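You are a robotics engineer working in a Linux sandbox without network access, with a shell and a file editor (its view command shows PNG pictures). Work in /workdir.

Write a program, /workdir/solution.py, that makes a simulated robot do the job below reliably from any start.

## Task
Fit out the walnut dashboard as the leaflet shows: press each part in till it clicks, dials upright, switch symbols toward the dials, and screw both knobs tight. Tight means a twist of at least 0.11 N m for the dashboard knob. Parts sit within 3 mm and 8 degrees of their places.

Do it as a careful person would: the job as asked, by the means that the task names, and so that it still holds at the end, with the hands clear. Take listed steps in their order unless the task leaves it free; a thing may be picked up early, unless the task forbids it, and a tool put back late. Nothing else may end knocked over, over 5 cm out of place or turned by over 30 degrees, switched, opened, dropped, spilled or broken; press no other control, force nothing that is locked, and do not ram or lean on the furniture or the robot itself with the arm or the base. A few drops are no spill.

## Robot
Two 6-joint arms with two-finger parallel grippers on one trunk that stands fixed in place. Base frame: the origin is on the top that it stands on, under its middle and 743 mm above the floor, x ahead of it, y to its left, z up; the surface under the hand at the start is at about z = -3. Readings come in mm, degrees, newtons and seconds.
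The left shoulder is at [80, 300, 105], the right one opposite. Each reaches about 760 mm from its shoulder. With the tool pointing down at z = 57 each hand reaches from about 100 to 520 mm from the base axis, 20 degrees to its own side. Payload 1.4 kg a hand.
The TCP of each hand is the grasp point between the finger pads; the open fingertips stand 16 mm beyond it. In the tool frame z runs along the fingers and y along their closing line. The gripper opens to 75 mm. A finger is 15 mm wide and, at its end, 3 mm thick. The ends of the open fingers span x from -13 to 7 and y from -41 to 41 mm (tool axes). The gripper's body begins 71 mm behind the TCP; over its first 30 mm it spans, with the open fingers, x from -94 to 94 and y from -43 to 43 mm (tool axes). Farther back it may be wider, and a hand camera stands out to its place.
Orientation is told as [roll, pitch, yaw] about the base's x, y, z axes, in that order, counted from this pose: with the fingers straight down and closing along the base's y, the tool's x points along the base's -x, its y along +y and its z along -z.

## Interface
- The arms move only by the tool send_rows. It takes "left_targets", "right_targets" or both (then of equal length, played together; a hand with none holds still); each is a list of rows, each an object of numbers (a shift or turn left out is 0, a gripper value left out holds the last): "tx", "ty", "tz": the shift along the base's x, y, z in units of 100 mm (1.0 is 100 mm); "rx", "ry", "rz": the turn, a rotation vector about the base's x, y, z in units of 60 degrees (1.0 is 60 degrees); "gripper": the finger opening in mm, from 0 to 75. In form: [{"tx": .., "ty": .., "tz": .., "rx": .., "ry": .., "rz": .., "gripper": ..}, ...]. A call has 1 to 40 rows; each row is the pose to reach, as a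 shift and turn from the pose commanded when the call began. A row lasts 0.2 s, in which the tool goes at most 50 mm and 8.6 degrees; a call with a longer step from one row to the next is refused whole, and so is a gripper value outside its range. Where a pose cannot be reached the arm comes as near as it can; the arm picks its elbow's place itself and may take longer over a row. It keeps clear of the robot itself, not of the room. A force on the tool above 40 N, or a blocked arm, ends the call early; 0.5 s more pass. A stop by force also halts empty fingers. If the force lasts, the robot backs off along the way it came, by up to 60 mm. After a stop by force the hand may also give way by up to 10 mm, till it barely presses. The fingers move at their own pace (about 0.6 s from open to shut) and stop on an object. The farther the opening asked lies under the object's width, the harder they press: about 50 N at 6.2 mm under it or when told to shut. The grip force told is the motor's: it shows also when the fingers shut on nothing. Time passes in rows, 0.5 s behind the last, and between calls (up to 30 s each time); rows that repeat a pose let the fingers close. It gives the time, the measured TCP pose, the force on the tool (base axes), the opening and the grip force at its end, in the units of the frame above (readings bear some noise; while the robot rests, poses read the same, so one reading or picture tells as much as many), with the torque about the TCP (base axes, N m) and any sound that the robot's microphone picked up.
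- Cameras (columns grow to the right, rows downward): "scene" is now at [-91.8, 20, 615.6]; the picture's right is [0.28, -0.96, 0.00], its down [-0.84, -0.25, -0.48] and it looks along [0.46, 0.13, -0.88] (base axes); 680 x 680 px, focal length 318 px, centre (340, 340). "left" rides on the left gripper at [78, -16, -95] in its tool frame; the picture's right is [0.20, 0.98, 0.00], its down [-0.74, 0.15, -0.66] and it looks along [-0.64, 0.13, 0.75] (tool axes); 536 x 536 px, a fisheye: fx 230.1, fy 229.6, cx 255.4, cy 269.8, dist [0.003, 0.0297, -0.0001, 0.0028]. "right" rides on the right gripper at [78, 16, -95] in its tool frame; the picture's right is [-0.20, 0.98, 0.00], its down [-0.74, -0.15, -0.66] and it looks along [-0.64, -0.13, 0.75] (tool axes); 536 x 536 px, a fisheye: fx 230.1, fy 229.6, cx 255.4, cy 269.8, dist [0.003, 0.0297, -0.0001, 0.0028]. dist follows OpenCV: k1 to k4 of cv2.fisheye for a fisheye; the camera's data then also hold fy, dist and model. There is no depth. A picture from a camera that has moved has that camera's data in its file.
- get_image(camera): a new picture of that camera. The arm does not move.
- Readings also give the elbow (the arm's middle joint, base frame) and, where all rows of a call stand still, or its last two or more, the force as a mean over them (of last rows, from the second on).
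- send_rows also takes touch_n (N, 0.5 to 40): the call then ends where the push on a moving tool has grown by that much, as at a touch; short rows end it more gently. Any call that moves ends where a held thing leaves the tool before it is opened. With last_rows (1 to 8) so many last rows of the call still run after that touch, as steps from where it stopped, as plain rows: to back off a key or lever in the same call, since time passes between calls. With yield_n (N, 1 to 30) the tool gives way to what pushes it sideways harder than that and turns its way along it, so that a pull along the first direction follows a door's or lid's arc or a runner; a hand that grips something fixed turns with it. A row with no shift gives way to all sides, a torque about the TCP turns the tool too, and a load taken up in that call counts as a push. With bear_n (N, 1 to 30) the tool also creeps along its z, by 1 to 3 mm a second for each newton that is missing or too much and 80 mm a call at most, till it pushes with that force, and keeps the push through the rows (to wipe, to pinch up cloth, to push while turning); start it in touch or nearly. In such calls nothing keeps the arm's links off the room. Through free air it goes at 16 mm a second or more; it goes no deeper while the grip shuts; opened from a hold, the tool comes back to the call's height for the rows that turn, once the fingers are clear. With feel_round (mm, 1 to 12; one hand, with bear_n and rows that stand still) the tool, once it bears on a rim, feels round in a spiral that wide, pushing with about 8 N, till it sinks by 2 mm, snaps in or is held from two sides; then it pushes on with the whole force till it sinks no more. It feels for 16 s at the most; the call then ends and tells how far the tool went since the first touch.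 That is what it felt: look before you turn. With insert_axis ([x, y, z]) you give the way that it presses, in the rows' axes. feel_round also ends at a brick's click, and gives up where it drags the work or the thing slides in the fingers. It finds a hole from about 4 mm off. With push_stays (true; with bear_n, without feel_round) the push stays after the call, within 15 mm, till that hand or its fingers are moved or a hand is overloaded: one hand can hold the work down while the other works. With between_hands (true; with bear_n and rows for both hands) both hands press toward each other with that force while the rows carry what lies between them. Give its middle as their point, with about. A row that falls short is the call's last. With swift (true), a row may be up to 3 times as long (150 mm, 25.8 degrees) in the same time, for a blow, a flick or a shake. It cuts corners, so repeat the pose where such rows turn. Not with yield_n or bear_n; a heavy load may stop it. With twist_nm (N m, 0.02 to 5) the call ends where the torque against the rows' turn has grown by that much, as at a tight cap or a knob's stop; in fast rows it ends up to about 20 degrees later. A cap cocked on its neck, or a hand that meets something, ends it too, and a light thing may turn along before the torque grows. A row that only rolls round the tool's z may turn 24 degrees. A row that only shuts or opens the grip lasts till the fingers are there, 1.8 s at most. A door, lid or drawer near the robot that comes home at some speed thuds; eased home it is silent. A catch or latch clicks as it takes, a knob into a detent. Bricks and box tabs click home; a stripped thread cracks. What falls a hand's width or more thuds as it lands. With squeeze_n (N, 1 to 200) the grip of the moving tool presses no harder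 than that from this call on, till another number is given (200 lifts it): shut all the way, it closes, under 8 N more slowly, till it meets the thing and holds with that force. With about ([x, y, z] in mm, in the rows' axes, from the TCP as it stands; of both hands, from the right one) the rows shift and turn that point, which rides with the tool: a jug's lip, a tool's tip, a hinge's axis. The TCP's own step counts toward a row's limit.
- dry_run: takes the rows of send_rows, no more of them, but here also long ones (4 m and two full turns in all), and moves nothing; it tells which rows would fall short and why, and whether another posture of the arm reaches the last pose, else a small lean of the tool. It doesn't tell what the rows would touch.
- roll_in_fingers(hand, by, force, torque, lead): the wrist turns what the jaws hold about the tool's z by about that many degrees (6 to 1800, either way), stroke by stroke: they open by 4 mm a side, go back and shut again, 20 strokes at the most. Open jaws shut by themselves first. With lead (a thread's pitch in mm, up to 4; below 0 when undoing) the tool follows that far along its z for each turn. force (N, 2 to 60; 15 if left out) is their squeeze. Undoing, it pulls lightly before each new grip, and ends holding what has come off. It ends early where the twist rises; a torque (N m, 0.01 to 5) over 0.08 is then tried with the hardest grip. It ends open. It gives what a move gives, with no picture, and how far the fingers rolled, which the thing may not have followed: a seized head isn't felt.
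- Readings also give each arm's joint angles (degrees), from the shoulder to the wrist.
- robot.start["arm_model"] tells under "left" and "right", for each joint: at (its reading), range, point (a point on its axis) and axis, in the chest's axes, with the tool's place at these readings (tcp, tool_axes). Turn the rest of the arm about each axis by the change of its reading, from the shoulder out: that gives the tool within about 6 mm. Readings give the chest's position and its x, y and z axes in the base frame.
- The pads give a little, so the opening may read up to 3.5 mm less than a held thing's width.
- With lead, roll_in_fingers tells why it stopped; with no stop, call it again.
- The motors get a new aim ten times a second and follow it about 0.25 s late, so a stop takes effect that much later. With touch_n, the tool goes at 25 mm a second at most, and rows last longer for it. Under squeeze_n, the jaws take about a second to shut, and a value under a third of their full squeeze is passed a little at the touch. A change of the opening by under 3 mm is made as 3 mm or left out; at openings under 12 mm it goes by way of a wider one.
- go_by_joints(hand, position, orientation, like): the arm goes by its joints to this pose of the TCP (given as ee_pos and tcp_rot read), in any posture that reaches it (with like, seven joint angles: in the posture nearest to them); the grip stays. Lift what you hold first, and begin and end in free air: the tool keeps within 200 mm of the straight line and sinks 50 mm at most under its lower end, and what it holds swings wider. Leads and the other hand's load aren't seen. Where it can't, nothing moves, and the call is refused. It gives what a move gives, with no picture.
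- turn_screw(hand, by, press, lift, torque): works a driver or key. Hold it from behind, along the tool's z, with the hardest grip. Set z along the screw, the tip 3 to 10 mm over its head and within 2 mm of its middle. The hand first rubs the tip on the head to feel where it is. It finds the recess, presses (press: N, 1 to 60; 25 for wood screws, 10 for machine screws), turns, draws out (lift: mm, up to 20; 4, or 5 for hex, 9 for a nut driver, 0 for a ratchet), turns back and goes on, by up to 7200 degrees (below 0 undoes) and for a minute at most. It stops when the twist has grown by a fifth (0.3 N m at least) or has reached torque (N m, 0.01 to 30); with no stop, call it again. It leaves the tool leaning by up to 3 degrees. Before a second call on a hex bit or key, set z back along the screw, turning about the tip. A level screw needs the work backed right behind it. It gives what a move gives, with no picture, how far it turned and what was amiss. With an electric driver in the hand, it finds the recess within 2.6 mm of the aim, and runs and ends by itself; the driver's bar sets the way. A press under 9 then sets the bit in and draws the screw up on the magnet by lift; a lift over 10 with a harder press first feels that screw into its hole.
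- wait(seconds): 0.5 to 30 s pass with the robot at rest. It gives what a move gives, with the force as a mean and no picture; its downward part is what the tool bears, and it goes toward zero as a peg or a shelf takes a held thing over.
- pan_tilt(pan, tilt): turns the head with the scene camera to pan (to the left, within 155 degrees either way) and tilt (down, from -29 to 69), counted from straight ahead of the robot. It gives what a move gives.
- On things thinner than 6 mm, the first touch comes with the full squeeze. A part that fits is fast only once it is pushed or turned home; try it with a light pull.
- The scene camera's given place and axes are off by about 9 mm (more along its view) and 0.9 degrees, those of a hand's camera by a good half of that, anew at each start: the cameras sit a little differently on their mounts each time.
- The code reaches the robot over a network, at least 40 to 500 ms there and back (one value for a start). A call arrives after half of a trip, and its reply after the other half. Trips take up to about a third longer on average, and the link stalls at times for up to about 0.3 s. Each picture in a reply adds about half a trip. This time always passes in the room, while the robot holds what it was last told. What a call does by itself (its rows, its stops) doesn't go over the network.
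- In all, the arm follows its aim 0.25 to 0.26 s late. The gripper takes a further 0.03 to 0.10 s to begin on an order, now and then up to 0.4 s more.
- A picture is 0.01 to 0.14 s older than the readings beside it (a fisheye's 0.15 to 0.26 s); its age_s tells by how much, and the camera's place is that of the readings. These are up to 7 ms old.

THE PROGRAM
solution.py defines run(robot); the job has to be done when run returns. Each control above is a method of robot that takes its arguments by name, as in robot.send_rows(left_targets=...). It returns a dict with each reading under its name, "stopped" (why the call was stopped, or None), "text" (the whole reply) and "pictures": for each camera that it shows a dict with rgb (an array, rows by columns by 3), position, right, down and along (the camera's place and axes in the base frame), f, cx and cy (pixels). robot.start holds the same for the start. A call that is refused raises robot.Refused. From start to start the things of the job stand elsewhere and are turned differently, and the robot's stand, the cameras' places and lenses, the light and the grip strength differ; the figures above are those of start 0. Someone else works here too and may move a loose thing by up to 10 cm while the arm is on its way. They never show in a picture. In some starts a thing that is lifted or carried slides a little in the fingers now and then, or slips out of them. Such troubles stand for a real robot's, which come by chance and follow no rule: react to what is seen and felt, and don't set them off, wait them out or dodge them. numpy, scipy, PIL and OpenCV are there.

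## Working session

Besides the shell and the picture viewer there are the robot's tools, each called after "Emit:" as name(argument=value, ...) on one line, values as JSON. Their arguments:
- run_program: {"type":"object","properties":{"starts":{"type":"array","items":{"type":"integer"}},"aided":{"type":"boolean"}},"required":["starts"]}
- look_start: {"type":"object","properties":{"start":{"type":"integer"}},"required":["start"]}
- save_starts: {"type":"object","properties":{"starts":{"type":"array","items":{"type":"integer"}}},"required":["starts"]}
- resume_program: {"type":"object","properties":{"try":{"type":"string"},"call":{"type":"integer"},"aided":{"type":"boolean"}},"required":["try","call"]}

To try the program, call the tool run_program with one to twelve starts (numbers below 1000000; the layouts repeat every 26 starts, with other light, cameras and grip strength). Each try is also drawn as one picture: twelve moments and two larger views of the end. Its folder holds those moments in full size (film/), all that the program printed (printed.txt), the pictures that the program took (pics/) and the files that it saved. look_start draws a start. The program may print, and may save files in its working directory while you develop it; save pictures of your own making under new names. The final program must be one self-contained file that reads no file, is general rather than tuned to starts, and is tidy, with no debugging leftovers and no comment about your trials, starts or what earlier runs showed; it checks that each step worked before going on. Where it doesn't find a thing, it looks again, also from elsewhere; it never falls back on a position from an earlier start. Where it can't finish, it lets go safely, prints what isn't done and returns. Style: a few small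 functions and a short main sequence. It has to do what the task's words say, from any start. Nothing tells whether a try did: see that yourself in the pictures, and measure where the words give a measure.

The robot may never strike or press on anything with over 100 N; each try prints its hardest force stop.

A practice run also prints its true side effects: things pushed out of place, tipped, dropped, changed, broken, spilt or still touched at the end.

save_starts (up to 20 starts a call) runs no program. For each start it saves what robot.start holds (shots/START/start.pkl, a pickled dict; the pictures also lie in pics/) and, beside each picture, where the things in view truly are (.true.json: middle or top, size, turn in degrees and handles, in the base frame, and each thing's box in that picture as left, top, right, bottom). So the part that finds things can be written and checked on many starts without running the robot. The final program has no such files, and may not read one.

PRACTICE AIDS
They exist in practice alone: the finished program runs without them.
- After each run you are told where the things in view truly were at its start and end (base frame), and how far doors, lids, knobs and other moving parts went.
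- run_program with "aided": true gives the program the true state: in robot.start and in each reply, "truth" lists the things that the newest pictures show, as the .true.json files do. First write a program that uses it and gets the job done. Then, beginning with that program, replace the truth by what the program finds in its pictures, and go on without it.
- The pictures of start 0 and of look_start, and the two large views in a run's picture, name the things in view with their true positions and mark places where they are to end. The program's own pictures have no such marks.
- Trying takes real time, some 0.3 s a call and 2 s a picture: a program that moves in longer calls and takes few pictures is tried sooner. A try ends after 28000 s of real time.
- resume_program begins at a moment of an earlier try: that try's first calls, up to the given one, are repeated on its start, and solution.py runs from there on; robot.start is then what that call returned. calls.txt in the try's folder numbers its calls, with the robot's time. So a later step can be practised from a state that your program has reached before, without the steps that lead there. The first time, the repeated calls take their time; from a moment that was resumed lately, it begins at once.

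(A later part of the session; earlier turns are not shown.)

```bash
cd /workdir/dev/src; cat 50_finding.py 60_cell.py
```

```text
# ---------------------------------------------------------------- finding parts

PITCH = 1.5  # of the grid on which places are tried
RESTING = np.array([3, 3, 0, 0, 0, 0.2])  # the spread of a pose on a level top


def evidence(rgb, colour):
    """From -1 to 1, how much each pixel (1 = the table's grey) looks like each finish."""
    hue, saturation, value = cv2.split(cv2.cvtColor(rgb, cv2.COLOR_RGB2HSV))
    vivid = np.clip((saturation * value / (value + 0.15) - 0.22) / 0.1, -1, 1)
    black = np.minimum((0.66 - value) / 0.22, -vivid)
    cream = np.minimum((value + 2.5 * (rgb[..., 1] - rgb[..., 2]) - 1.15) / 0.2, (0.4 - saturation) / 0.1)
    paint = cream
    if colour in HUES:
        middle, spread = HUES[colour]
        paint = np.minimum(vivid, (spread - abs((hue - middle + 180) % 360 - 180)) / 3)
    glint = cv2.morphologyEx(value, cv2.MORPH_GRADIENT, np.ones((3, 3))) / 0.15 - 0.5
    grey = np.minimum(0.5 - vivid, 0.7 - black)
    return np.clip([black, paint, cream, np.minimum(glint, grey), np.minimum(0.6, grey)], -1, 1)


def edge_field(rgb):
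    """The strength of edges (0 to 1) times the cosine and sine of twice their direction."""
    rgb = cv2.GaussianBlur(np.log(rgb + 0.25), (0, 0), 0.7)
    rows, columns = np.gradient(rgb, axis=(0, 1))
    field = ((rows - 1j * columns) ** 2).mean(-1)
    field /= abs(field) + 0.05 ** 2
    return [field.real, field.imag]


def template(shape, pose, eye):
    """What the eye would see of a shape, cast on the plane z = 0: places, layers, their weights and their worth."""
    def cast(points):
        points = carry(pose, points)
        return (eye + (points - eye) * eye[2] / (eye[2] - points[:, 2:])) @ [1, 1j, 0]

    edges, facets, areas = shape.aspect(carry(inv(pose), eye))
    areas = areas / 6 * TELLING[shape.finishes[facets]]
    streaks = shape.streaky[facets] & (abs(pose[2, 2]) < 0.5)  # lights show on metal as lines along its axis
    lines = np.vstack([shape.edges[edges], shape.facets[facets[streaks]]])
    spans = cast(lines + np.vstack([shape.spans[edges], np.tile([0, 0, 1], (streaks.sum(), 1))])) - cast(lines)
    lengths = abs(spans[:len(edges)]) * TELLING[shape.finishes[shape.between[:, edges]]].max(0)
    spans = np.exp(2j * np.angle(spans)) * np.r_[lengths, areas[streaks]]
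    return (cast(np.vstack([shape.facets[facets], lines, lines])), np.r_[shape.finishes[facets], np.repeat([5, 6], len(lines))],
            np.r_[areas, spans.real, spans.imag], np.r_[areas, lengths, np.zeros(len(lines) + streaks.sum())])


def match(view, part, poses, reach, boxes):
    """How well the view agrees with each pose, shifted over a level grid: the score and its greatest possible value."""
    frame = shift(*carry(poses[0], part.shape.middle))
    if not reach:
        frame[:3, :3] = view.camera[:3, :3]
    size = int(1.5 * norm(part.shape.half) / PITCH) + 4
    area = carry(frame, plane(*[PITCH * np.arange(-size - reach, size + reach + 1)] * 2))
    rgb, seen = view.colours(view.project(area)), view.shows(area, boxes)
    rgb /= np.clip(np.percentile(np.r_[rgb[seen, 1], 1], 65), 0.65, 1.3)
    layers = (np.array([*evidence(rgb, part.colour), *edge_field(rgb), seen]) * seen).astype(np.float32)
    windows = np.lib.stride_tricks.sliding_window_view(layers, (2 * reach + 1,) * 2, (1, 2))
    results = []
    for pose in inv(frame) @ poses:
        places, kinds, weights, worth = template(part.shape, pose, (inv(frame) @ view.camera)[:3, 3])
        columns, rows = np.clip(np.round(np.array([places.real, places.imag]) / PITCH).astype(int) + size, 0, 2 * size)
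        results.append([np.tensordot(np.float32(weights), windows[kinds, rows, columns], 1),
                        np.tensordot(np.float32(worth), windows[-1, rows, columns], 1) + 0.1 * worth.sum()])
    return np.moveaxis(results, 1, 0)


def agreement(views, part, poses, reach, boxes):
    score, most = sum(match(view, part, np.array(poses), reach, boxes) for view in views)
    return score / most if reach else score.ravel() / most.mean()


def edge_misses(view, shape, poses, reach, boxes):
    """Across the first pose's outline: how far the picture's edges and the other poses' outlines lie from it."""
    edges = shape.aspect(carry(inv(poses[0]), view.camera[:3, 3]))[0]
    edges = edges[view.shows(carry(poses[0], shape.edges[edges]), boxes)]
    pixels = view.project(carry(poses, shape.edges[edges]))
    spans = view.project(carry(poses[0], shape.edges[edges] + shape.spans[edges])) - pixels[0]
    lengths = norm(spans, axis=1) + 1e-9
    normals = spans[:, ::-1] * [1, -1] / lengths[:, None]
    steps = np.arange(-reach - 1, reach + 1.1, 0.5)
    places = pixels[0, :, None] + steps[:, None] * normals[:, None]
    lines = np.mean([view.colours(places + spans[:, None] * side) for side in (-0.33, 0, 0.33)], 0)
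    slopes = norm(lines[:, 3:] - lines[:, :-3], axis=-1)
    middles = (steps[3:] + steps[:-3]) / 2
    where, height = peak(slopes * np.exp(-0.7 * (middles / reach) ** 2))
    strengths = np.clip(height / 0.15 - 0.15, 0, 1)
    return ((pixels[1:] - pixels[0]) * normals).sum(-1).T, middles[0] + where / 2, lengths, strengths


def refine(views, shape, pose, spread, axes=np.eye(4), boxes=(), reaches=(5, 4, 3, 2, 2)):
    """Draw a pose onto the pictures' edges, within a spread (3 shifts, 3 turns) along the given axes.

    Gives the pose and the share of its outline that lies on edges.
    """
    frame = shift(*carry(pose, shape.middle) - axes[:3, 3]) @ axes
    values, share = np.zeros(6), 0.0

    def moved(amounts):
        return frame @ nudge(amounts * spread) @ inv(frame) @ pose

    for reach in reaches:
        poses = np.array([moved(values + step) for step in np.r_[np.zeros((1, 6)), 0.01 * np.eye(6)]])
        found = [edge_misses(view, shape, poses, reach, boxes) for view in views]
        slopes, misses, lengths, strengths = map(np.concatenate, zip(*found))
        slopes, step = slopes / 0.01, np.zeros(6)
        for scale in (reach, reach / 2, reach / 3, reach / 3):
            trusted = slopes.T * lengths * strengths / 8 / (1 + ((misses - slopes @ step) / scale) ** 2)
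            step = np.linalg.solve(trusted @ slopes + np.eye(6), trusted @ misses - values)
        values += step
        share = strengths[abs(misses - slopes @ step) < 0.9].sum() / max(len(misses), 20)
    return moved(values), share


def search(views, part, place, rests, reach, boxes=()):
    """The likeliest poses of the part at rest near a place on a level top, each with its agreement (0 to 1)."""
    poses = []
    for rest in rests:
        period = 360 if abs(rest[2, 2]) < 0.9 else 180 if part.shape.oblong else 1
        poses += list(shift(*place) @ turn(Z, np.arange(0, period, 12) * DEG) @ rest)
    reach = int(reach / PITCH)
    score = agreement(views, part, poses, reach, boxes)
    tops = np.argwhere(score == ndimage.maximum_filter(score, 3))
    tops = tops[np.argsort(-score[tuple(tops.T)])[:4]]
    return [(score[i, y, x], shift(PITCH * (x - reach), PITCH * (y - reach)) @ poses[i]) for i, y, x in tops]


def locate(views, part, place, rests, reach, boxes=()):
    """The agreement (0 to 1) and exact pose of the part near a place."""
    fits = []
    for score, rough in search(views, part, place, rests, reach, boxes):
        for slide in (0, -2, 2) if abs(rough[2, 2]) < 0.9 else [0]:
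            pose, share = refine(views, part.shape, shift(*slide * rough[:2, 2]) @ rough, RESTING, boxes=boxes)
            fits.append((0.7 * score + 0.3 * share - 0.08 * (pose[2, 2] < -0.9), pose))
    return max(fits, key=lambda fit: fit[0])


def standing_out(views, area, boxes):
    """The places of an area of the table that are not bare in the views."""
    total, count = 0, 0.3
    for view in views:
        rgb = view.rgb / view.arm.grey
        value = rgb.mean(-1)
        odd = np.clip(np.maximum(np.maximum(np.ptp(rgb, axis=-1) / 0.2 - 0.6, (0.6 - value) / 0.15),
                                 cv2.morphologyEx(value, cv2.MORPH_GRADIENT, np.ones((3, 3))) / 0.2 - 0.6), 0, 1)
        weight = view.shows(area, boxes) * (400 / norm(area - view.camera[:3, 3], axis=-1)) ** 4
        total, count = total + weight * sample(odd, view.project(area)), count + weight
    odd = cv2.GaussianBlur((total / count) ** 2, (0, 0), 2.2)
    return area[(odd > 0.12) & (odd == ndimage.maximum_filter(odd, 7))]


def spot_parts(cell, views, parts, places, rests=slice(None)):
    """Set the poses of those missing parts that the views show near places 10 mm over a level top."""
    missing = [part for part in parts if part.pose is None]
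    known, fixed = cell.part_boxes(), cell.fixtures()
    finds = []
    for place in places:
        near = sorted((view for view in views if view.shows(place)), key=lambda view: norm(view.camera[:3, 3] - place))
        if not near or any(box.distance(place) < 4 for box in known + fixed):
            continue
        patch = near[0].colours(near[0].project(place + plane(*[np.arange(-30, 30, PITCH)] * 2)))
        for part in {part.name: part for part in missing}.values():
            if part.colour not in HUES or (evidence(patch, part.colour)[PAINT] > 0).sum() > 10:
                reach = 12 + 0.6 * part.shape.half[1]
                score, pose = locate(near[:3], part, place - [0, 0, 10], part.shape.rests[rests], reach)
                finds.append((score - 0.08 * sum(norm(decoy - place) < 40 for decoy in part.decoys), pose, part))
    for score, pose, like in sorted(finds, key=lambda find: -find[0] - 0.25 * (find[2].shape.half[1] > 25)):
        part = next((part for part in missing if part.name == like.name and part.pose is None), None)
        boxes = cell.part_boxes() + fixed
        if part and score > 0.33 and all(box.distance(carry(pose, part.shape.middle)) > 5 for box in boxes):
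            part.pose = pose


def dial_top(view, pose):
    """The turn to the top of a dial's face, as a complex number: its coloured arc is open at the bottom."""
    angles = np.arange(0, 360, 2) * DEG
    ring = carry(pose @ turn(Z, angles), [(0, radius, DIAL.top) for radius in (15.7, 16.7, 17.7)])
    chroma = np.ptp(view.colours(view.project(ring)), axis=-1).mean(1) + 1e-6
    arc = np.clip(3 * chroma / np.percentile(chroma, 60) - 1, 0, 1)
    return 4 * np.mean(arc * np.exp(1j * angles)) * view.shows(ring).all()


def switch_top(view, pose):
    """Above zero if a switch's symbol lies toward its y, else below."""
    face = carry(pose, plane(np.arange(-6, 6.1, 0.5), np.arange(-11, 11.1, 0.5)) + [0, 0, SWITCH.top])
    rgb = view.colours(view.project(face)) + 1e-6
    mark = norm(rgb - np.median(rgb, (0, 1)), axis=-1) / norm(np.median(rgb, (0, 1)))
    return 10 * (mark[-18:].mean() - mark[:18].mean()) * view.shows(face).all()


def facing(views, shape, pose):
    """A standing dial's or switch's pose with its y toward the top of its face, and how clearly that shows."""
    read = dial_top if shape is DIAL else switch_top
    top = sum(read(view, refine([view], shape, pose, RESTING * [1, 1, 0, 0, 0, 0])[0]) for view in views)
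    return pose @ turn(Z, np.angle(top)), abs(top)


# ---------------------------------------------------------------- the workplace

class Cell:
    """The two arms and what is known of the things around them."""

    def __init__(self, robot):
        self.robot = robot
        self.arms = [Arm(robot, "left"), Arm(robot, "right")]
        self.random = np.random.default_rng(0)
        self.panel = shift(320, 0, PANEL_HEIGHT - 4) @ turn(Z, -90 * DEG)  # where the search for it begins
        self.leaflet = None
        self.sightings = {arm: [] for arm in self.arms}
        self.parts = []

    @property
    def table(self):
        return self.panel[2, 3] - PANEL_HEIGHT

    def ground(self, point):
        """The place under a point, on the panel or on the table."""
        over_panel = (abs(carry(inv(self.panel), point)[:2]) < PANEL_HALF).all()
        return np.r_[point[:2], self.table + PANEL_HEIGHT * over_panel]

    def bench(self, step):
        """A grid over the table round the dashboard."""
        return carry(self.panel @ shift(z=-PANEL_HEIGHT), plane(*(np.arange(-half, half + 1, step) for half in BENCH_HALF)))

    def screens(self):
        """The big things, which hide what is behind them; wide bounds till they are found."""
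        if self.leaflet is None:
            return [Box(shift(320, 0, 40), (140, 480, 55)), Box(shift(700, 0, 140), (190, 480, 140))]
        sheet = self.leaflet @ turn(X, -LEAFLET_LEAN) @ shift(0, 4, LEAFLET_LENGTH / 2)
        return [Box(self.panel @ shift(z=-PANEL_HEIGHT / 2), (*PANEL_HALF, PANEL_HEIGHT / 2 - 0.5)),
                Box(self.panel @ shift(z=6 - PANEL_HEIGHT), (PANEL_HALF[0] + 12, PANEL_HALF[1] + 3, 6)),
                Box(sheet, (LEAFLET_HALF, 4, LEAFLET_LENGTH / 2))]

    def fixtures(self):
        """What stands on the table for good: the dashboard, the leaflet, the shoulders and the head's post."""
        boxes = self.screens() + [arm.boxes()[0] for arm in self.arms]
        boxes += [Box(shift(z=self.table + 20), (60, 60, 20), 60), Box(turn(Y, -12 * DEG) @ shift(z=300), (40, 40, 300), 30)]
        if self.leaflet is not None:
            boxes += [Box(self.leaflet @ shift(0, 92, 6), (LEAFLET_HALF + 4, 100, 6)),
                      Box(self.leaflet @ shift(0, 130, 50), (LEAFLET_HALF, 65, 50))]
            boxes += [Box(self.panel @ shift(*stud, 0), (9, 9, STUD_HEIGHT), 9) for stud in STUDS]
        return boxes

    def feet(self):
        return [Box(shift(*arm.true_base()[:2, 3], self.table), (45, 112, 3)) for arm in self.arms]

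    def placed(self):
        return [part for part in self.parts if part.pose is not None and all(part is not arm.held for arm in self.arms)]

    def other(self, arm):
        return self.arms[arm is self.arms[0]]

    def part_boxes(self, without=None):
        return [part.box() for part in self.placed() if part is not without]

    def obstacles(self, arm, without=None, now=False):
        """All that the arm has to keep clear of, but the table; now, or once an idle other arm is at rest."""
        other, boxes = self.other(arm), self.fixtures() + self.feet() + self.part_boxes(without)
        return boxes + other.boxes(other.q if now or other.held else other.rest)[1:]

    def gaps(self, arm, q, boxes, width, at_work=False):
        """The arm's room: to the boxes, to the table and to itself.

        On the move only a third of its height counts, as loose things may have been shifted under it.
        At work its load is left out, and a margin is kept that shrinks toward the fingertips.
        """
        centres, radii = arm.balls(q, width, not at_work)
        radii = radii + at_work * np.clip(radii / 3, 1.5, 4)
        height = (centres[..., 2] - radii).min(-1) - self.table
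        return np.stack([clearance(centres, radii, boxes), height / (1 if at_work else 3), arm.self_gap(q)], -1)

    def route(self, arm, goal, width):
        """Joint stations of a short clear way to the goal, or None."""
        boxes = self.obstacles(arm, now=True)
        ends = np.array([arm.q, goal])
        end_gaps, end_places = self.gaps(arm, ends, boxes, width), arm.balls(ends, width)[0]

        def clear(a, b, step=0):
            """From tight ends the room has to grow along the way; less steeply, the longer the search has lasted."""
            q = np.linspace(a, b, int(abs(b - a).max() / (2 * DEG)) + 3)
            away = norm(arm.balls(q, width)[0][:, None] - end_places, axis=-1).max(-1, keepdims=True)
            return (self.gaps(arm, q, boxes, width) > np.minimum(20, (end_gaps - 2 + away / (10 + step / 40)).min(1))).all()

        if clear(*ends):
            return [goal]
        trees = [[[end]] for end in ends]
        lowest = np.maximum(LOW + 4 * DEG, [-9, -9, STRETCHED + 4 * DEG, -9, -9, -9])
        for step in range(2000):
            own, opposite = trees[step % 2], trees[1 - step % 2]
            path = own[int(len(own) * self.random.uniform() ** 2)]
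            stray = self.random.normal([0, -0.4, -0.3, 0.3, 0, 0], 0.5) * self.random.uniform(0, min(0.1 + step / 100, 0.8))
            via = np.clip(path[-1] + stray + self.random.uniform(0, 0.4) ** 2 * (opposite[0][0] - path[-1]), lowest, HIGH - 4 * DEG)
            if clear(path[-1], via, step):
                own.append([*path, via])
                nearest = min(opposite, key=lambda path: norm(path[-1] - via))
                if clear(via, nearest[-1], step):
                    way = own[-1] + nearest[::-1]
                    return way[-2::-1] if step % 2 else way[1:]
        return None

    def travel(self, arm, goal, gripper=None):
        """Take the arm to joint angles by a clear way, an idle other arm out of it."""
        other = self.other(arm)
        if goal is not arm.rest and not other.held and abs(other.q - other.rest).max() > 5 * DEG:
            self.travel(other, other.rest)
        stations = np.isfinite(goal).all() and self.route(arm, goal, arm.width if gripper is None else gripper)
        if not stations:
            raise Setback("no clear way")
        arm.sweep(stations, gripper)

    def snap(self, arm):
        picture = self.robot.get_image(camera=arm.name)["pictures"][arm.name]
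        arm.follow(camera_pose(picture) @ inv(arm.mount))
        other = self.other(arm)
        links = arm.boxes()[:2] + other.boxes()[:3 if other.held else 4]
        return View(arm, picture["rgb"], links + (self.screens() if self.leaflet is not None else []),
                    [arm, other] if other.held else [arm])

    def viewpoints(self, arm, target, distances, least_pitch=110 * DEG, count=6000):
        """Clear postures that show the target, with the camera's offset from it in each."""
        q = self.random.uniform(LOW, HIGH, (count, 6))
        q[:, 0] = np.arctan2(*(target - arm.base[:3, 3])[1::-1]) + self.random.uniform(-0.6, 0.6, count)
        q[:, 1:4] = self.random.uniform(least_pitch, 215 * DEG, (count, 1)) / 3
        cameras = chain(arm.base, q)[-1] @ arm.true_mount()
        sight = self.random.uniform([-0.4, -0.65, 1], [0.4, -0.25, 1], (count, 3))
        sight *= (self.random.uniform(*distances, count) / norm(sight, axis=1))[:, None]
        offsets = -np.einsum("nij,nj->ni", cameras[:, :3, :3], sight)
        cameras[:, :3, 3] = target + offsets
        q = arm.joints(cameras @ inv(arm.true_mount()), 4 * DEG)
        keep = np.isfinite(q[:, 0]) & (offsets[:, 2] > 0.4 * norm(offsets, axis=1))
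        for box in self.screens() if self.leaflet is not None else []:
            keep &= ~box.blocks(target + [0, 0, 2], target + offsets)
        keep[keep] = self.gaps(arm, q[keep], self.obstacles(arm), OPEN).min(1) > 20
        return q[keep], offsets[keep]

    def look_from(self, arm, postures, costs):
        """A picture from the cheapest of the postures that can be got to."""
        for i in np.argsort(costs)[:3]:
            try:
                self.travel(arm, postures[i], OPEN)
            except Setback:
                continue
            return self.snap(arm)
        return None

    def look_at(self, target, distances, earlier):
        """A picture of a place from above, unlike the earlier views, by the arm that gets the better one."""
        options = []
        for arm in self.arms:
            q, offsets = self.viewpoints(arm, target, distances)
            if len(q):
                far = norm(offsets, axis=1)
                costs = far / distances[0] - 3 * offsets[:, 2] / far + 0.15 * abs(q - arm.q).max(1)
                costs += sum(2 * np.exp(-norm(target + offsets - view.camera[:3, 3], axis=1) / 70) for view in earlier)
                options.append((arm, q, costs + norm(target - arm.base[:3, 3]) / 500))
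        return self.look_from(*min(options, key=lambda option: option[2].min())) if options else None


# ---------------------------------------------------------------- calibration

def named_labels(cell, view, known):
    """The name plates in a view and their pixels. known: the panel's place is good to some millimetres."""
    points = find_labels(view, cell.panel, (260, 120) if known else (520, 220))
    misses = norm(points[:, None] - LABELS, axis=-1)
    names = np.where(misses.min(1) < 8, misses.argmin(1), -1) if known else name_labels(points)
    return LABELS[names[names >= 0]], view.project(carry(cell.panel, points[names >= 0]))


def sight_labels(cell, view, known):
    plates, pixels = named_labels(cell, view, known)
    if len(plates) >= 3:
        cell.sightings[view.arm].append((view.q + view.arm.sag(view.q), plates, pixels))
    return len(plates) >= 3


def adjust(cell):
    """Fit the panel's pose and both arms' errors to all plates seen so far."""
    def misfit(values):
        cell.panel = shift(*values[:3]) @ turn(Z, values[3] * DEG)
        misses = [0.5 * values[4:], [(values[2] - PANEL_HEIGHT + 4) / 10]]
        for arm, errors in zip(cell.arms, values[4:].reshape(2, -1)):
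            arm.errors = errors * ERROR_SPREAD
            if cell.sightings[arm]:
                q, plates, pixels = zip(*cell.sightings[arm])
                panels = inv(chain(arm.true_base(), q + arm.errors[:6])[-1] @ arm.true_mount()) @ cell.panel
                misses.append(arm.lens.project(np.vstack(list(map(carry, panels, plates)))) - np.vstack(pixels))
        return np.concatenate([np.ravel(miss) for miss in misses])

    start = np.r_[cell.panel[:3, 3], np.arctan2(*cell.panel[1::-1, 0]) / DEG,
                  np.ravel([arm.errors / ERROR_SPREAD for arm in cell.arms])]
    return misfit(optimize.least_squares(misfit, start, loss="soft_l1", max_nfev=60).x)


def calibrate(cell, arm, count=14):
    """Look at the panel from unlike postures and learn the arm's errors from it."""
    views = []
    while len(cell.sightings[arm]) < count:
        if len(views) > 3 * count:
            raise Setback("the dashboard was not found")
        done = len(cell.sightings[arm])
        nearest = np.clip(carry(inv(cell.panel), arm.base[:3, 3])[0], -70, 70)
        target = carry(cell.panel, [nearest + cell.random.uniform(-60, 60), -25, 0])
        q, offsets = cell.viewpoints(arm, target, (200, 260) if done < 2 else (130, 270))
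        steep = offsets[:, 2] / norm(offsets, axis=1)
        novelty = np.min([norm((q - view.q) * [2, 2, 2, 1.5, 1.5, 0.7], axis=1) for view in views] or [0 * steep], 0)
        view = cell.look_from(arm, q, 0.15 * abs(q - arm.q).max(1) - novelty - (30 if done < 2 else 2) * steep)
        views.append(view or cell.snap(arm))
        if view and sight_labels(cell, view, done >= 4):
            adjust(cell)


def overlooks(cell, arm, spots):
    """Postures that look down from high up, their camera places, and which spots each would show."""
    q = cell.random.uniform(LOW + 4 * DEG, HIGH - 4 * DEG, (60000, 6))
    cameras = arm.links(q)[-1] @ arm.true_mount()
    keep = ((abs(cameras[:, 2, 3] - 360) < 70) & (cameras[:, 2, :3] @ [0, -0.34, 0.94] < -0.87)
            & (q[:, 2] > STRETCHED + 4 * DEG) & (abs(q[:, 0]) < 95 * DEG) & (q[:, 1] > -45 * DEG))
    keep[keep] = cell.gaps(arm, q[keep], cell.obstacles(arm), OPEN).min(1) > 40
    q, cameras = q[keep][:500], cameras[keep][:500]
    field, screens = open_field(arm.lens, [(inv(arm.true_mount()), OPEN)]), cell.screens() + arm.boxes()[:1]
    covers = sample(field, arm.lens.project(carry(inv(cameras), spots)), cv2.INTER_NEAREST) > 0
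    for seen, eye in zip(covers, cameras[:, :3, 3]):
        seen &= (norm(spots - eye, axis=1) < SIGHT) & ~np.any([box.blocks(eye, spots) for box in screens], 0)
    return q, cameras[:, :3, 3], covers & (spots[:, 1] * arm.side > -60)


def peer(cell, spots):
    """Close pictures that show these spots, one by one from the dashboard outward."""
    spots = spots[np.argsort(cell.screens()[0].distance(spots))]
    for _ in range(12):
        view = len(spots) and cell.look_at(spots[0], (170, 320), [])
        spots = spots[norm(spots - spots[:1], axis=1) > 45]
        if view:
            spots = spots[~view.covers(spots)]
            yield view


def survey(cell):
    """Pictures from high up of all the table within reach, and the spots that they show less than twice."""
    spots = cell.bench(20).reshape(-1, 3) + [0, 0, 3]
    reach = np.min([norm((spots - arm.base[:3, 3])[:, :2], axis=1) for arm in cell.arms], 0)
    spots = spots[(reach < 650) & (np.min([box.distance(spots) for box in cell.fixtures() + cell.feet()], 0) > 15)]
    need, views = np.full(len(spots), 2), []
    for arm in cell.arms[::-1]:
        q, eyes, covers = overlooks(cell, arm, spots)
        for _ in range(12):
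            gain = covers @ np.maximum(need, 0) ** 2
            view = gain.max(initial=0) > 54 and cell.look_from(arm, q, -gain / (6 + abs(q - arm.q).max(1)))
            if view:
                views.append(view)
                sight_labels(cell, view, True)
                need = need - view.covers(spots)
                covers[norm(eyes - view.camera[:3, 3], axis=1) < 100] = False
        greys = [sample(view.rgb, view.project(spots[view.shows(spots)])) for view in views if view.arm is arm]
        arm.grey = np.median(np.vstack(greys), 0).astype(np.float32) if greys else arm.grey
    adjust(cell)
    for view in views:
        view.place()
    return views, spots[need > 0]
```

```bash
cd /workdir/dev/src; cat 70_planning.py
```

```text
# ---------------------------------------------------------------- choosing grasps

GRIP_HEIGHT = {DIAL: 4.5, VENT: 4.5, LAMP: 5.5, SWITCH: 3.5, LIGHTER: 7.0, KNOB: 17.0}
FIT_LEAN = {DIAL: 41, VENT: 41, LAMP: 61, SWITCH: 25, LIGHTER: 25, KNOB: 25}  # degrees, of the hand over a hole
STANDOFF, PLAY = 35.0, 16.0  # how far off the hand stops first; how much wider than the part it opens
HOVER, DIP = 5.0, 10.0  # a part's height over its hole before it goes in; how deep it must go to stay
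SHOVE = 48.0  # how far a part is pushed out of a corner at a time
SLACK, AWKWARD = 20.0, 6.5  # how far short of room poses are still rated in a corner; the cost where no margin is left

# A part's next move. grasp: the tool's pose in the part's frame; widths: what the grip may then read;
# goal: the part's pose to be, or None for any free spot.
Move = collections.namedtuple("Move", "arm grasp opening widths goal home")


def regular_move(arm, grasp, width, goal, home):
    return Move(arm, grasp, min(width + PLAY, OPEN), (width - 4, width + 2), goal, home)


def grasps_of(shape):
    """The ways to hold a shape: tool poses in its frame, widths, and whether it can be fitted from them."""
    spin, pitch = DEG * grid(range(0, 360, 90 if shape.oblong else 15), range(-180, 180, 4)).T
    pinch = DOWN @ shift(*-PINCH)
    by_head = shift(z=GRIP_HEIGHT[shape]) @ turn(Z, spin) @ turn(Y, pitch) @ pinch
    by_stem = shift(z=shape.bottom + 6 - GRIP_HEIGHT[shape]) @ by_head
    by_ends = shift(*shape.middle) @ turn(Z, pitch) @ turn(X, spin) @ pinch
    low, endwise = abs(pitch) > 120 * DEG, abs(np.sin(spin)) > 0.999
    longer = 2 * (shape.oblong or 0) * abs(np.cos(spin))
    widths = np.r_[2 * shape.half[0] + longer[~low], 2 * shape.r[2] + longer[low], [2 * shape.half[2]] * endwise.sum()]
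    fitting = np.zeros(len(widths), bool)
    fitting[:(~low).sum()] = abs(pitch[~low]) < FIT_LEAN[shape] * DEG
    return np.concatenate([by_head[~low], by_stem[low], by_ends[endwise]]), widths, fitting


def backed_off(tools, distance=STANDOFF):
    """Where the hand stands before it closes in on a part, and after it has let go."""
    way = np.array([0, 0, 0.5]) - 0.5 * tools[..., :3, 2]
    return shift(*np.moveaxis(distance * way, -1, 0)) @ tools


def entry(shape):
    """How far over its seat a part first meets its hole or stud."""
    return STUD_HEIGHT if shape is KNOB else -shape.bottom


def hand_costs(cell, arm, part, tools, openings, usable=True, slack=0.0):
    """How awkward each tool pose is for the arm, with the fingers that far open; infinite where it won't do.

    With slack, that much of the margins may be used up.
    """
    costs = np.full(tools.shape[:-2], np.inf)
    usable = usable & (tools[..., 2, 2] < -0.3) & (abs(tools[..., 2, 1]) < 0.3 + slack)
    tools, openings = tools[usable], np.broadcast_to(np.minimum(np.round(openings), OPEN), costs.shape)[usable]
    q, q_off = arm.joints(tools), arm.joints(backed_off(tools))
    gaps, boxes = np.where(np.isfinite(q[:, 0] + q_off[:, 0]), np.inf, -slack), cell.obstacles(arm, part)
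    barred = np.zeros(len(q))
    for opening, angles in itertools.product(np.unique(openings), (q, q_off)):
        left = (gaps > -slack) & (openings == opening)
        room = cell.gaps(arm, angles[left], boxes, opening, at_work=True)
        gaps[left] = np.minimum(gaps[left], room.min(1) - slack * (room[:, 1] < 0))
        barred[left] += np.maximum(0, -room[:, 2])
    limit = np.c_[q - LOW, HIGH - q, (q[:, 2] - STRETCHED) / 4].min(1) / DEG
    again = sum(2 * np.exp(-norm((tools - tool) * [1.5, 1.5, 1.5, 0.01], axis=(1, 2))) for tool in part.mishaps)
    posture = 1 + tools[:, 2, 2] + 3 * abs(tools[:, 2, 1]) + 0.1 * abs(q[:, 5]) + 0.1 * abs(q[:, 2] - 100 * DEG)
    costs[usable] = np.where(gaps > -slack, posture + np.exp(-gaps / 3) + 3 * barred + 2 / limit + again, np.inf)
    return costs


def free_spots(cell, part, rests, count):
    """Random resting poses of the part on bare table."""
    spots = cell.bench(15)[5:-5, 5:-5].reshape(-1, 3)
    room = np.min([box.distance(spots) for box in cell.obstacles(cell.arms[0], part)], 0)
    reach = np.array([norm((spots - arm.base[:3, 3])[:, :2], axis=1) for arm in cell.arms])
    liking = (room > part.shape.half[1] + 14) * (abs(reach.min(0) - 335) < 165) * (1 + 5 * (reach.max(0) < 560))
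    spots = cell.random.choice(spots, count, p=liking / liking.sum())
    return shift(*spots.T) @ turn(Z, cell.random.uniform(-np.pi, np.pi, count)) @ cell.random.choice(rests, count)


def cheapest(cell, arms, rate, low, high):
    """By ever narrower random search: the least cost that rate(arm, values) gives, with its arm and its other results."""
    results = []
    for arm in 3 * arms:
        values = cell.random.uniform(low, high, (4000, len(low)))
        for spread in 0.1 / 1.25 ** np.arange(12):
            costs, *others = rate(arm, *values.T)
            best = np.argsort(costs)[:np.clip(np.isfinite(costs).sum(), 1, 10)]
            results.append((costs[best[0]], arm, *(each[best[0]] for each in others)))
            values = np.clip(cell.random.normal(values[np.resize(best, 300)], spread * np.subtract(high, low)), low, high)
    return min(results, key=lambda result: result[0])


def slanted(spin, pitch, roll):
    return turn(Z, spin * DEG) @ turn(Y, pitch * DEG) @ turn(X, roll * DEG) @ DOWN


def plan_pinch(cell, part, pose):
    """The cost and the move to pinch a part anyhow, so as to bring it to open table."""
    centre, outline = carry(pose, part.shape.middle), carry(pose, part.shape.edges[::7])

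    def rate(arm, x, y, z, spin, pitch, roll):
        tools = shift(*centre) @ turn(Z, spin * DEG) @ shift(x, y, z) @ slanted(0, pitch, roll) @ shift(*-PINCH)
        openings = 4 * np.ceil(abs(carry(inv(tools), outline)[..., 1]).max(1) / 2 + 1.2)
        costs = hand_costs(cell, arm, part, tools, openings, openings < OPEN, SLACK)
        return costs + openings / 20 + (abs(x) + abs(y) / 2 + z) / 8, tools, openings

    highest = outline[:, 2].max() - centre[2] - 4.5
    cost, arm, tool, opening = cheapest(cell, cell.arms, rate, (-7, -20, 0, -200, -66, -25), (7, 20, highest, 200, 66, 25))
    return cost, Move(arm, inv(pose) @ tool, opening, (8, OPEN), None, False)


def plan_shove(cell, arm, part, heading):
    """The cost, the tool poses and the outcome of shoving a part with the held one, at that angle to the panel."""
    frame = shift(*cell.ground(part.centre()) - cell.panel[:3, 3]) @ cell.panel @ turn(Z, heading * DEG)
    goal, boxes = shift(*SHOVE * frame[:3, 0]) @ part.pose, cell.obstacles(arm, part)
    if clearance(carry(goal, part.shape.edges), np.zeros(1), boxes) < -2:
        return np.inf, None, None
    shape = arm.held.shape
    stem, tip = carry(arm.hold, shape.edges[shape.edges[:, 2] < shape.middle[2]][::11]), carry(arm.hold, [0, 0, shape.bottom])
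    outline = carry(inv(frame) @ part.pose, part.shape.edges)
    behind, highest = outline[:, 0].min() - shape.r[2], max(outline[:, 2].max() - 12, 5)

    def rate(_, run_up, y, z, *angles):
        share = np.array([[0], [0.5], [1]])
        tools = (frame @ shift(behind + share * SHOVE + (share - 1) * run_up, y)
                 @ slanted(*(angles[i] + share * angles[i + 3] for i in range(3))) @ shift(*-tip))
        tools[..., 2, 3] += frame[2, 3] + z - carry(tools, stem)[..., 2].min(-1)
        free = np.minimum(clearance(carry(tools, stem), np.zeros(1), boxes), part.box().distance(carry(tools[0], stem)).min(1)) > 2
        return hand_costs(cell, arm, part, tools, arm.width, free, SLACK).max(0) + abs(y) / 5, tools.swapaxes(0, 1)

    cost, _, tools = cheapest(cell, [arm], rate, (2, -6, 4, -200, -55, -40, -25, -20, -20), (20, 6, highest, 200, 55, 40, 25, 20, 20))
    return (cost + min(plan_pinch(cell, part, goal)[0], 50) / 2 if cost < AWKWARD else np.inf), tools, goal


def plan(cell, part, wielder=None):
    """The part's next move, straight home or by way of the table; None if the fingers cannot get round it.

    With a wielder, home is that arm's hand, the stem straight out beyond the fingertips.
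    """
    grasps, widths, fitting = grasps_of(part.shape)
    keyed = part.shape in (DIAL, SWITCH)
    homes = cell.panel @ shift(*part.place) @ turn(Z, np.arange(0, 1 if keyed else 360, 15) * DEG)

    def costs(poses, usable=True):
        return np.array([hand_costs(cell, arm, part, poses[:, None] @ grasps, widths + PLAY, usable) for arm in cell.arms])

    take, fit = costs(part.pose[None]), costs(shift(z=entry(part.shape) - DIP) @ homes, fitting)
    fit += np.maximum(0, 6 * grasps[:, 2, 0] - 0.5)  # leaning this way, the part's head hides its stem from the camera
    if part.shape is KNOB:  # the hand needs room for its strokes
        fit = ndimage.maximum_filter1d(fit, 5, 1, mode="wrap")
        fit += np.isinf(ndimage.maximum_filter1d(fit, 9, 1, mode="wrap")) / 2
    if wielder:
        homes = part.pose[None]
        fit = np.where([[fitting & (arm is wielder)] for arm in cell.arms], 12 * abs(grasps[:, 2, 0]) + widths / 50, np.inf)
    if not np.isfinite(fit.min()):
        raise Setback("no way to fit it")
    unread = np.inf if keyed and part.pose[2, 2] < 0.9 else 0  # its face is read once it stands
    goals, total = homes, take + fit + unread
    if total.min() > 4:
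        rests = [rest for rest in part.shape.rests if rest[2, 2] > (0.9 if part.pose[2, 2] > 0.9 else -0.5)]
        spots = free_spots(cell, part, rests, 200)
        put, onward = costs(spots), fit
        for _ in range(3):
            remaining = (put + onward.min(1, keepdims=True)).min((0, 2))
            onward = np.concatenate([fit, put + 2.5 + remaining[:, None]], 1)
        goals, total = np.concatenate([homes, spots]), np.concatenate([total, take + onward[:, len(homes):]], 1)
    if total.min() > 14:
        cost, move = plan_pinch(cell, part, part.pose)
        trace("pinch", part, cost, move.arm.name)
        return move if cost < AWKWARD + len(part.mishaps) else None
    arm, goal, best = np.unravel_index(total.argmin(), total.shape)
    trace("plan", part, cell.arms[arm].name, total.min(), widths[best], lean(part.pose @ grasps[best]), lean(goals[goal] @ grasps[best]), goals[goal])
    return regular_move(cell.arms[arm], grasps[best], widths[best], goals[goal], goal < len(homes))
```

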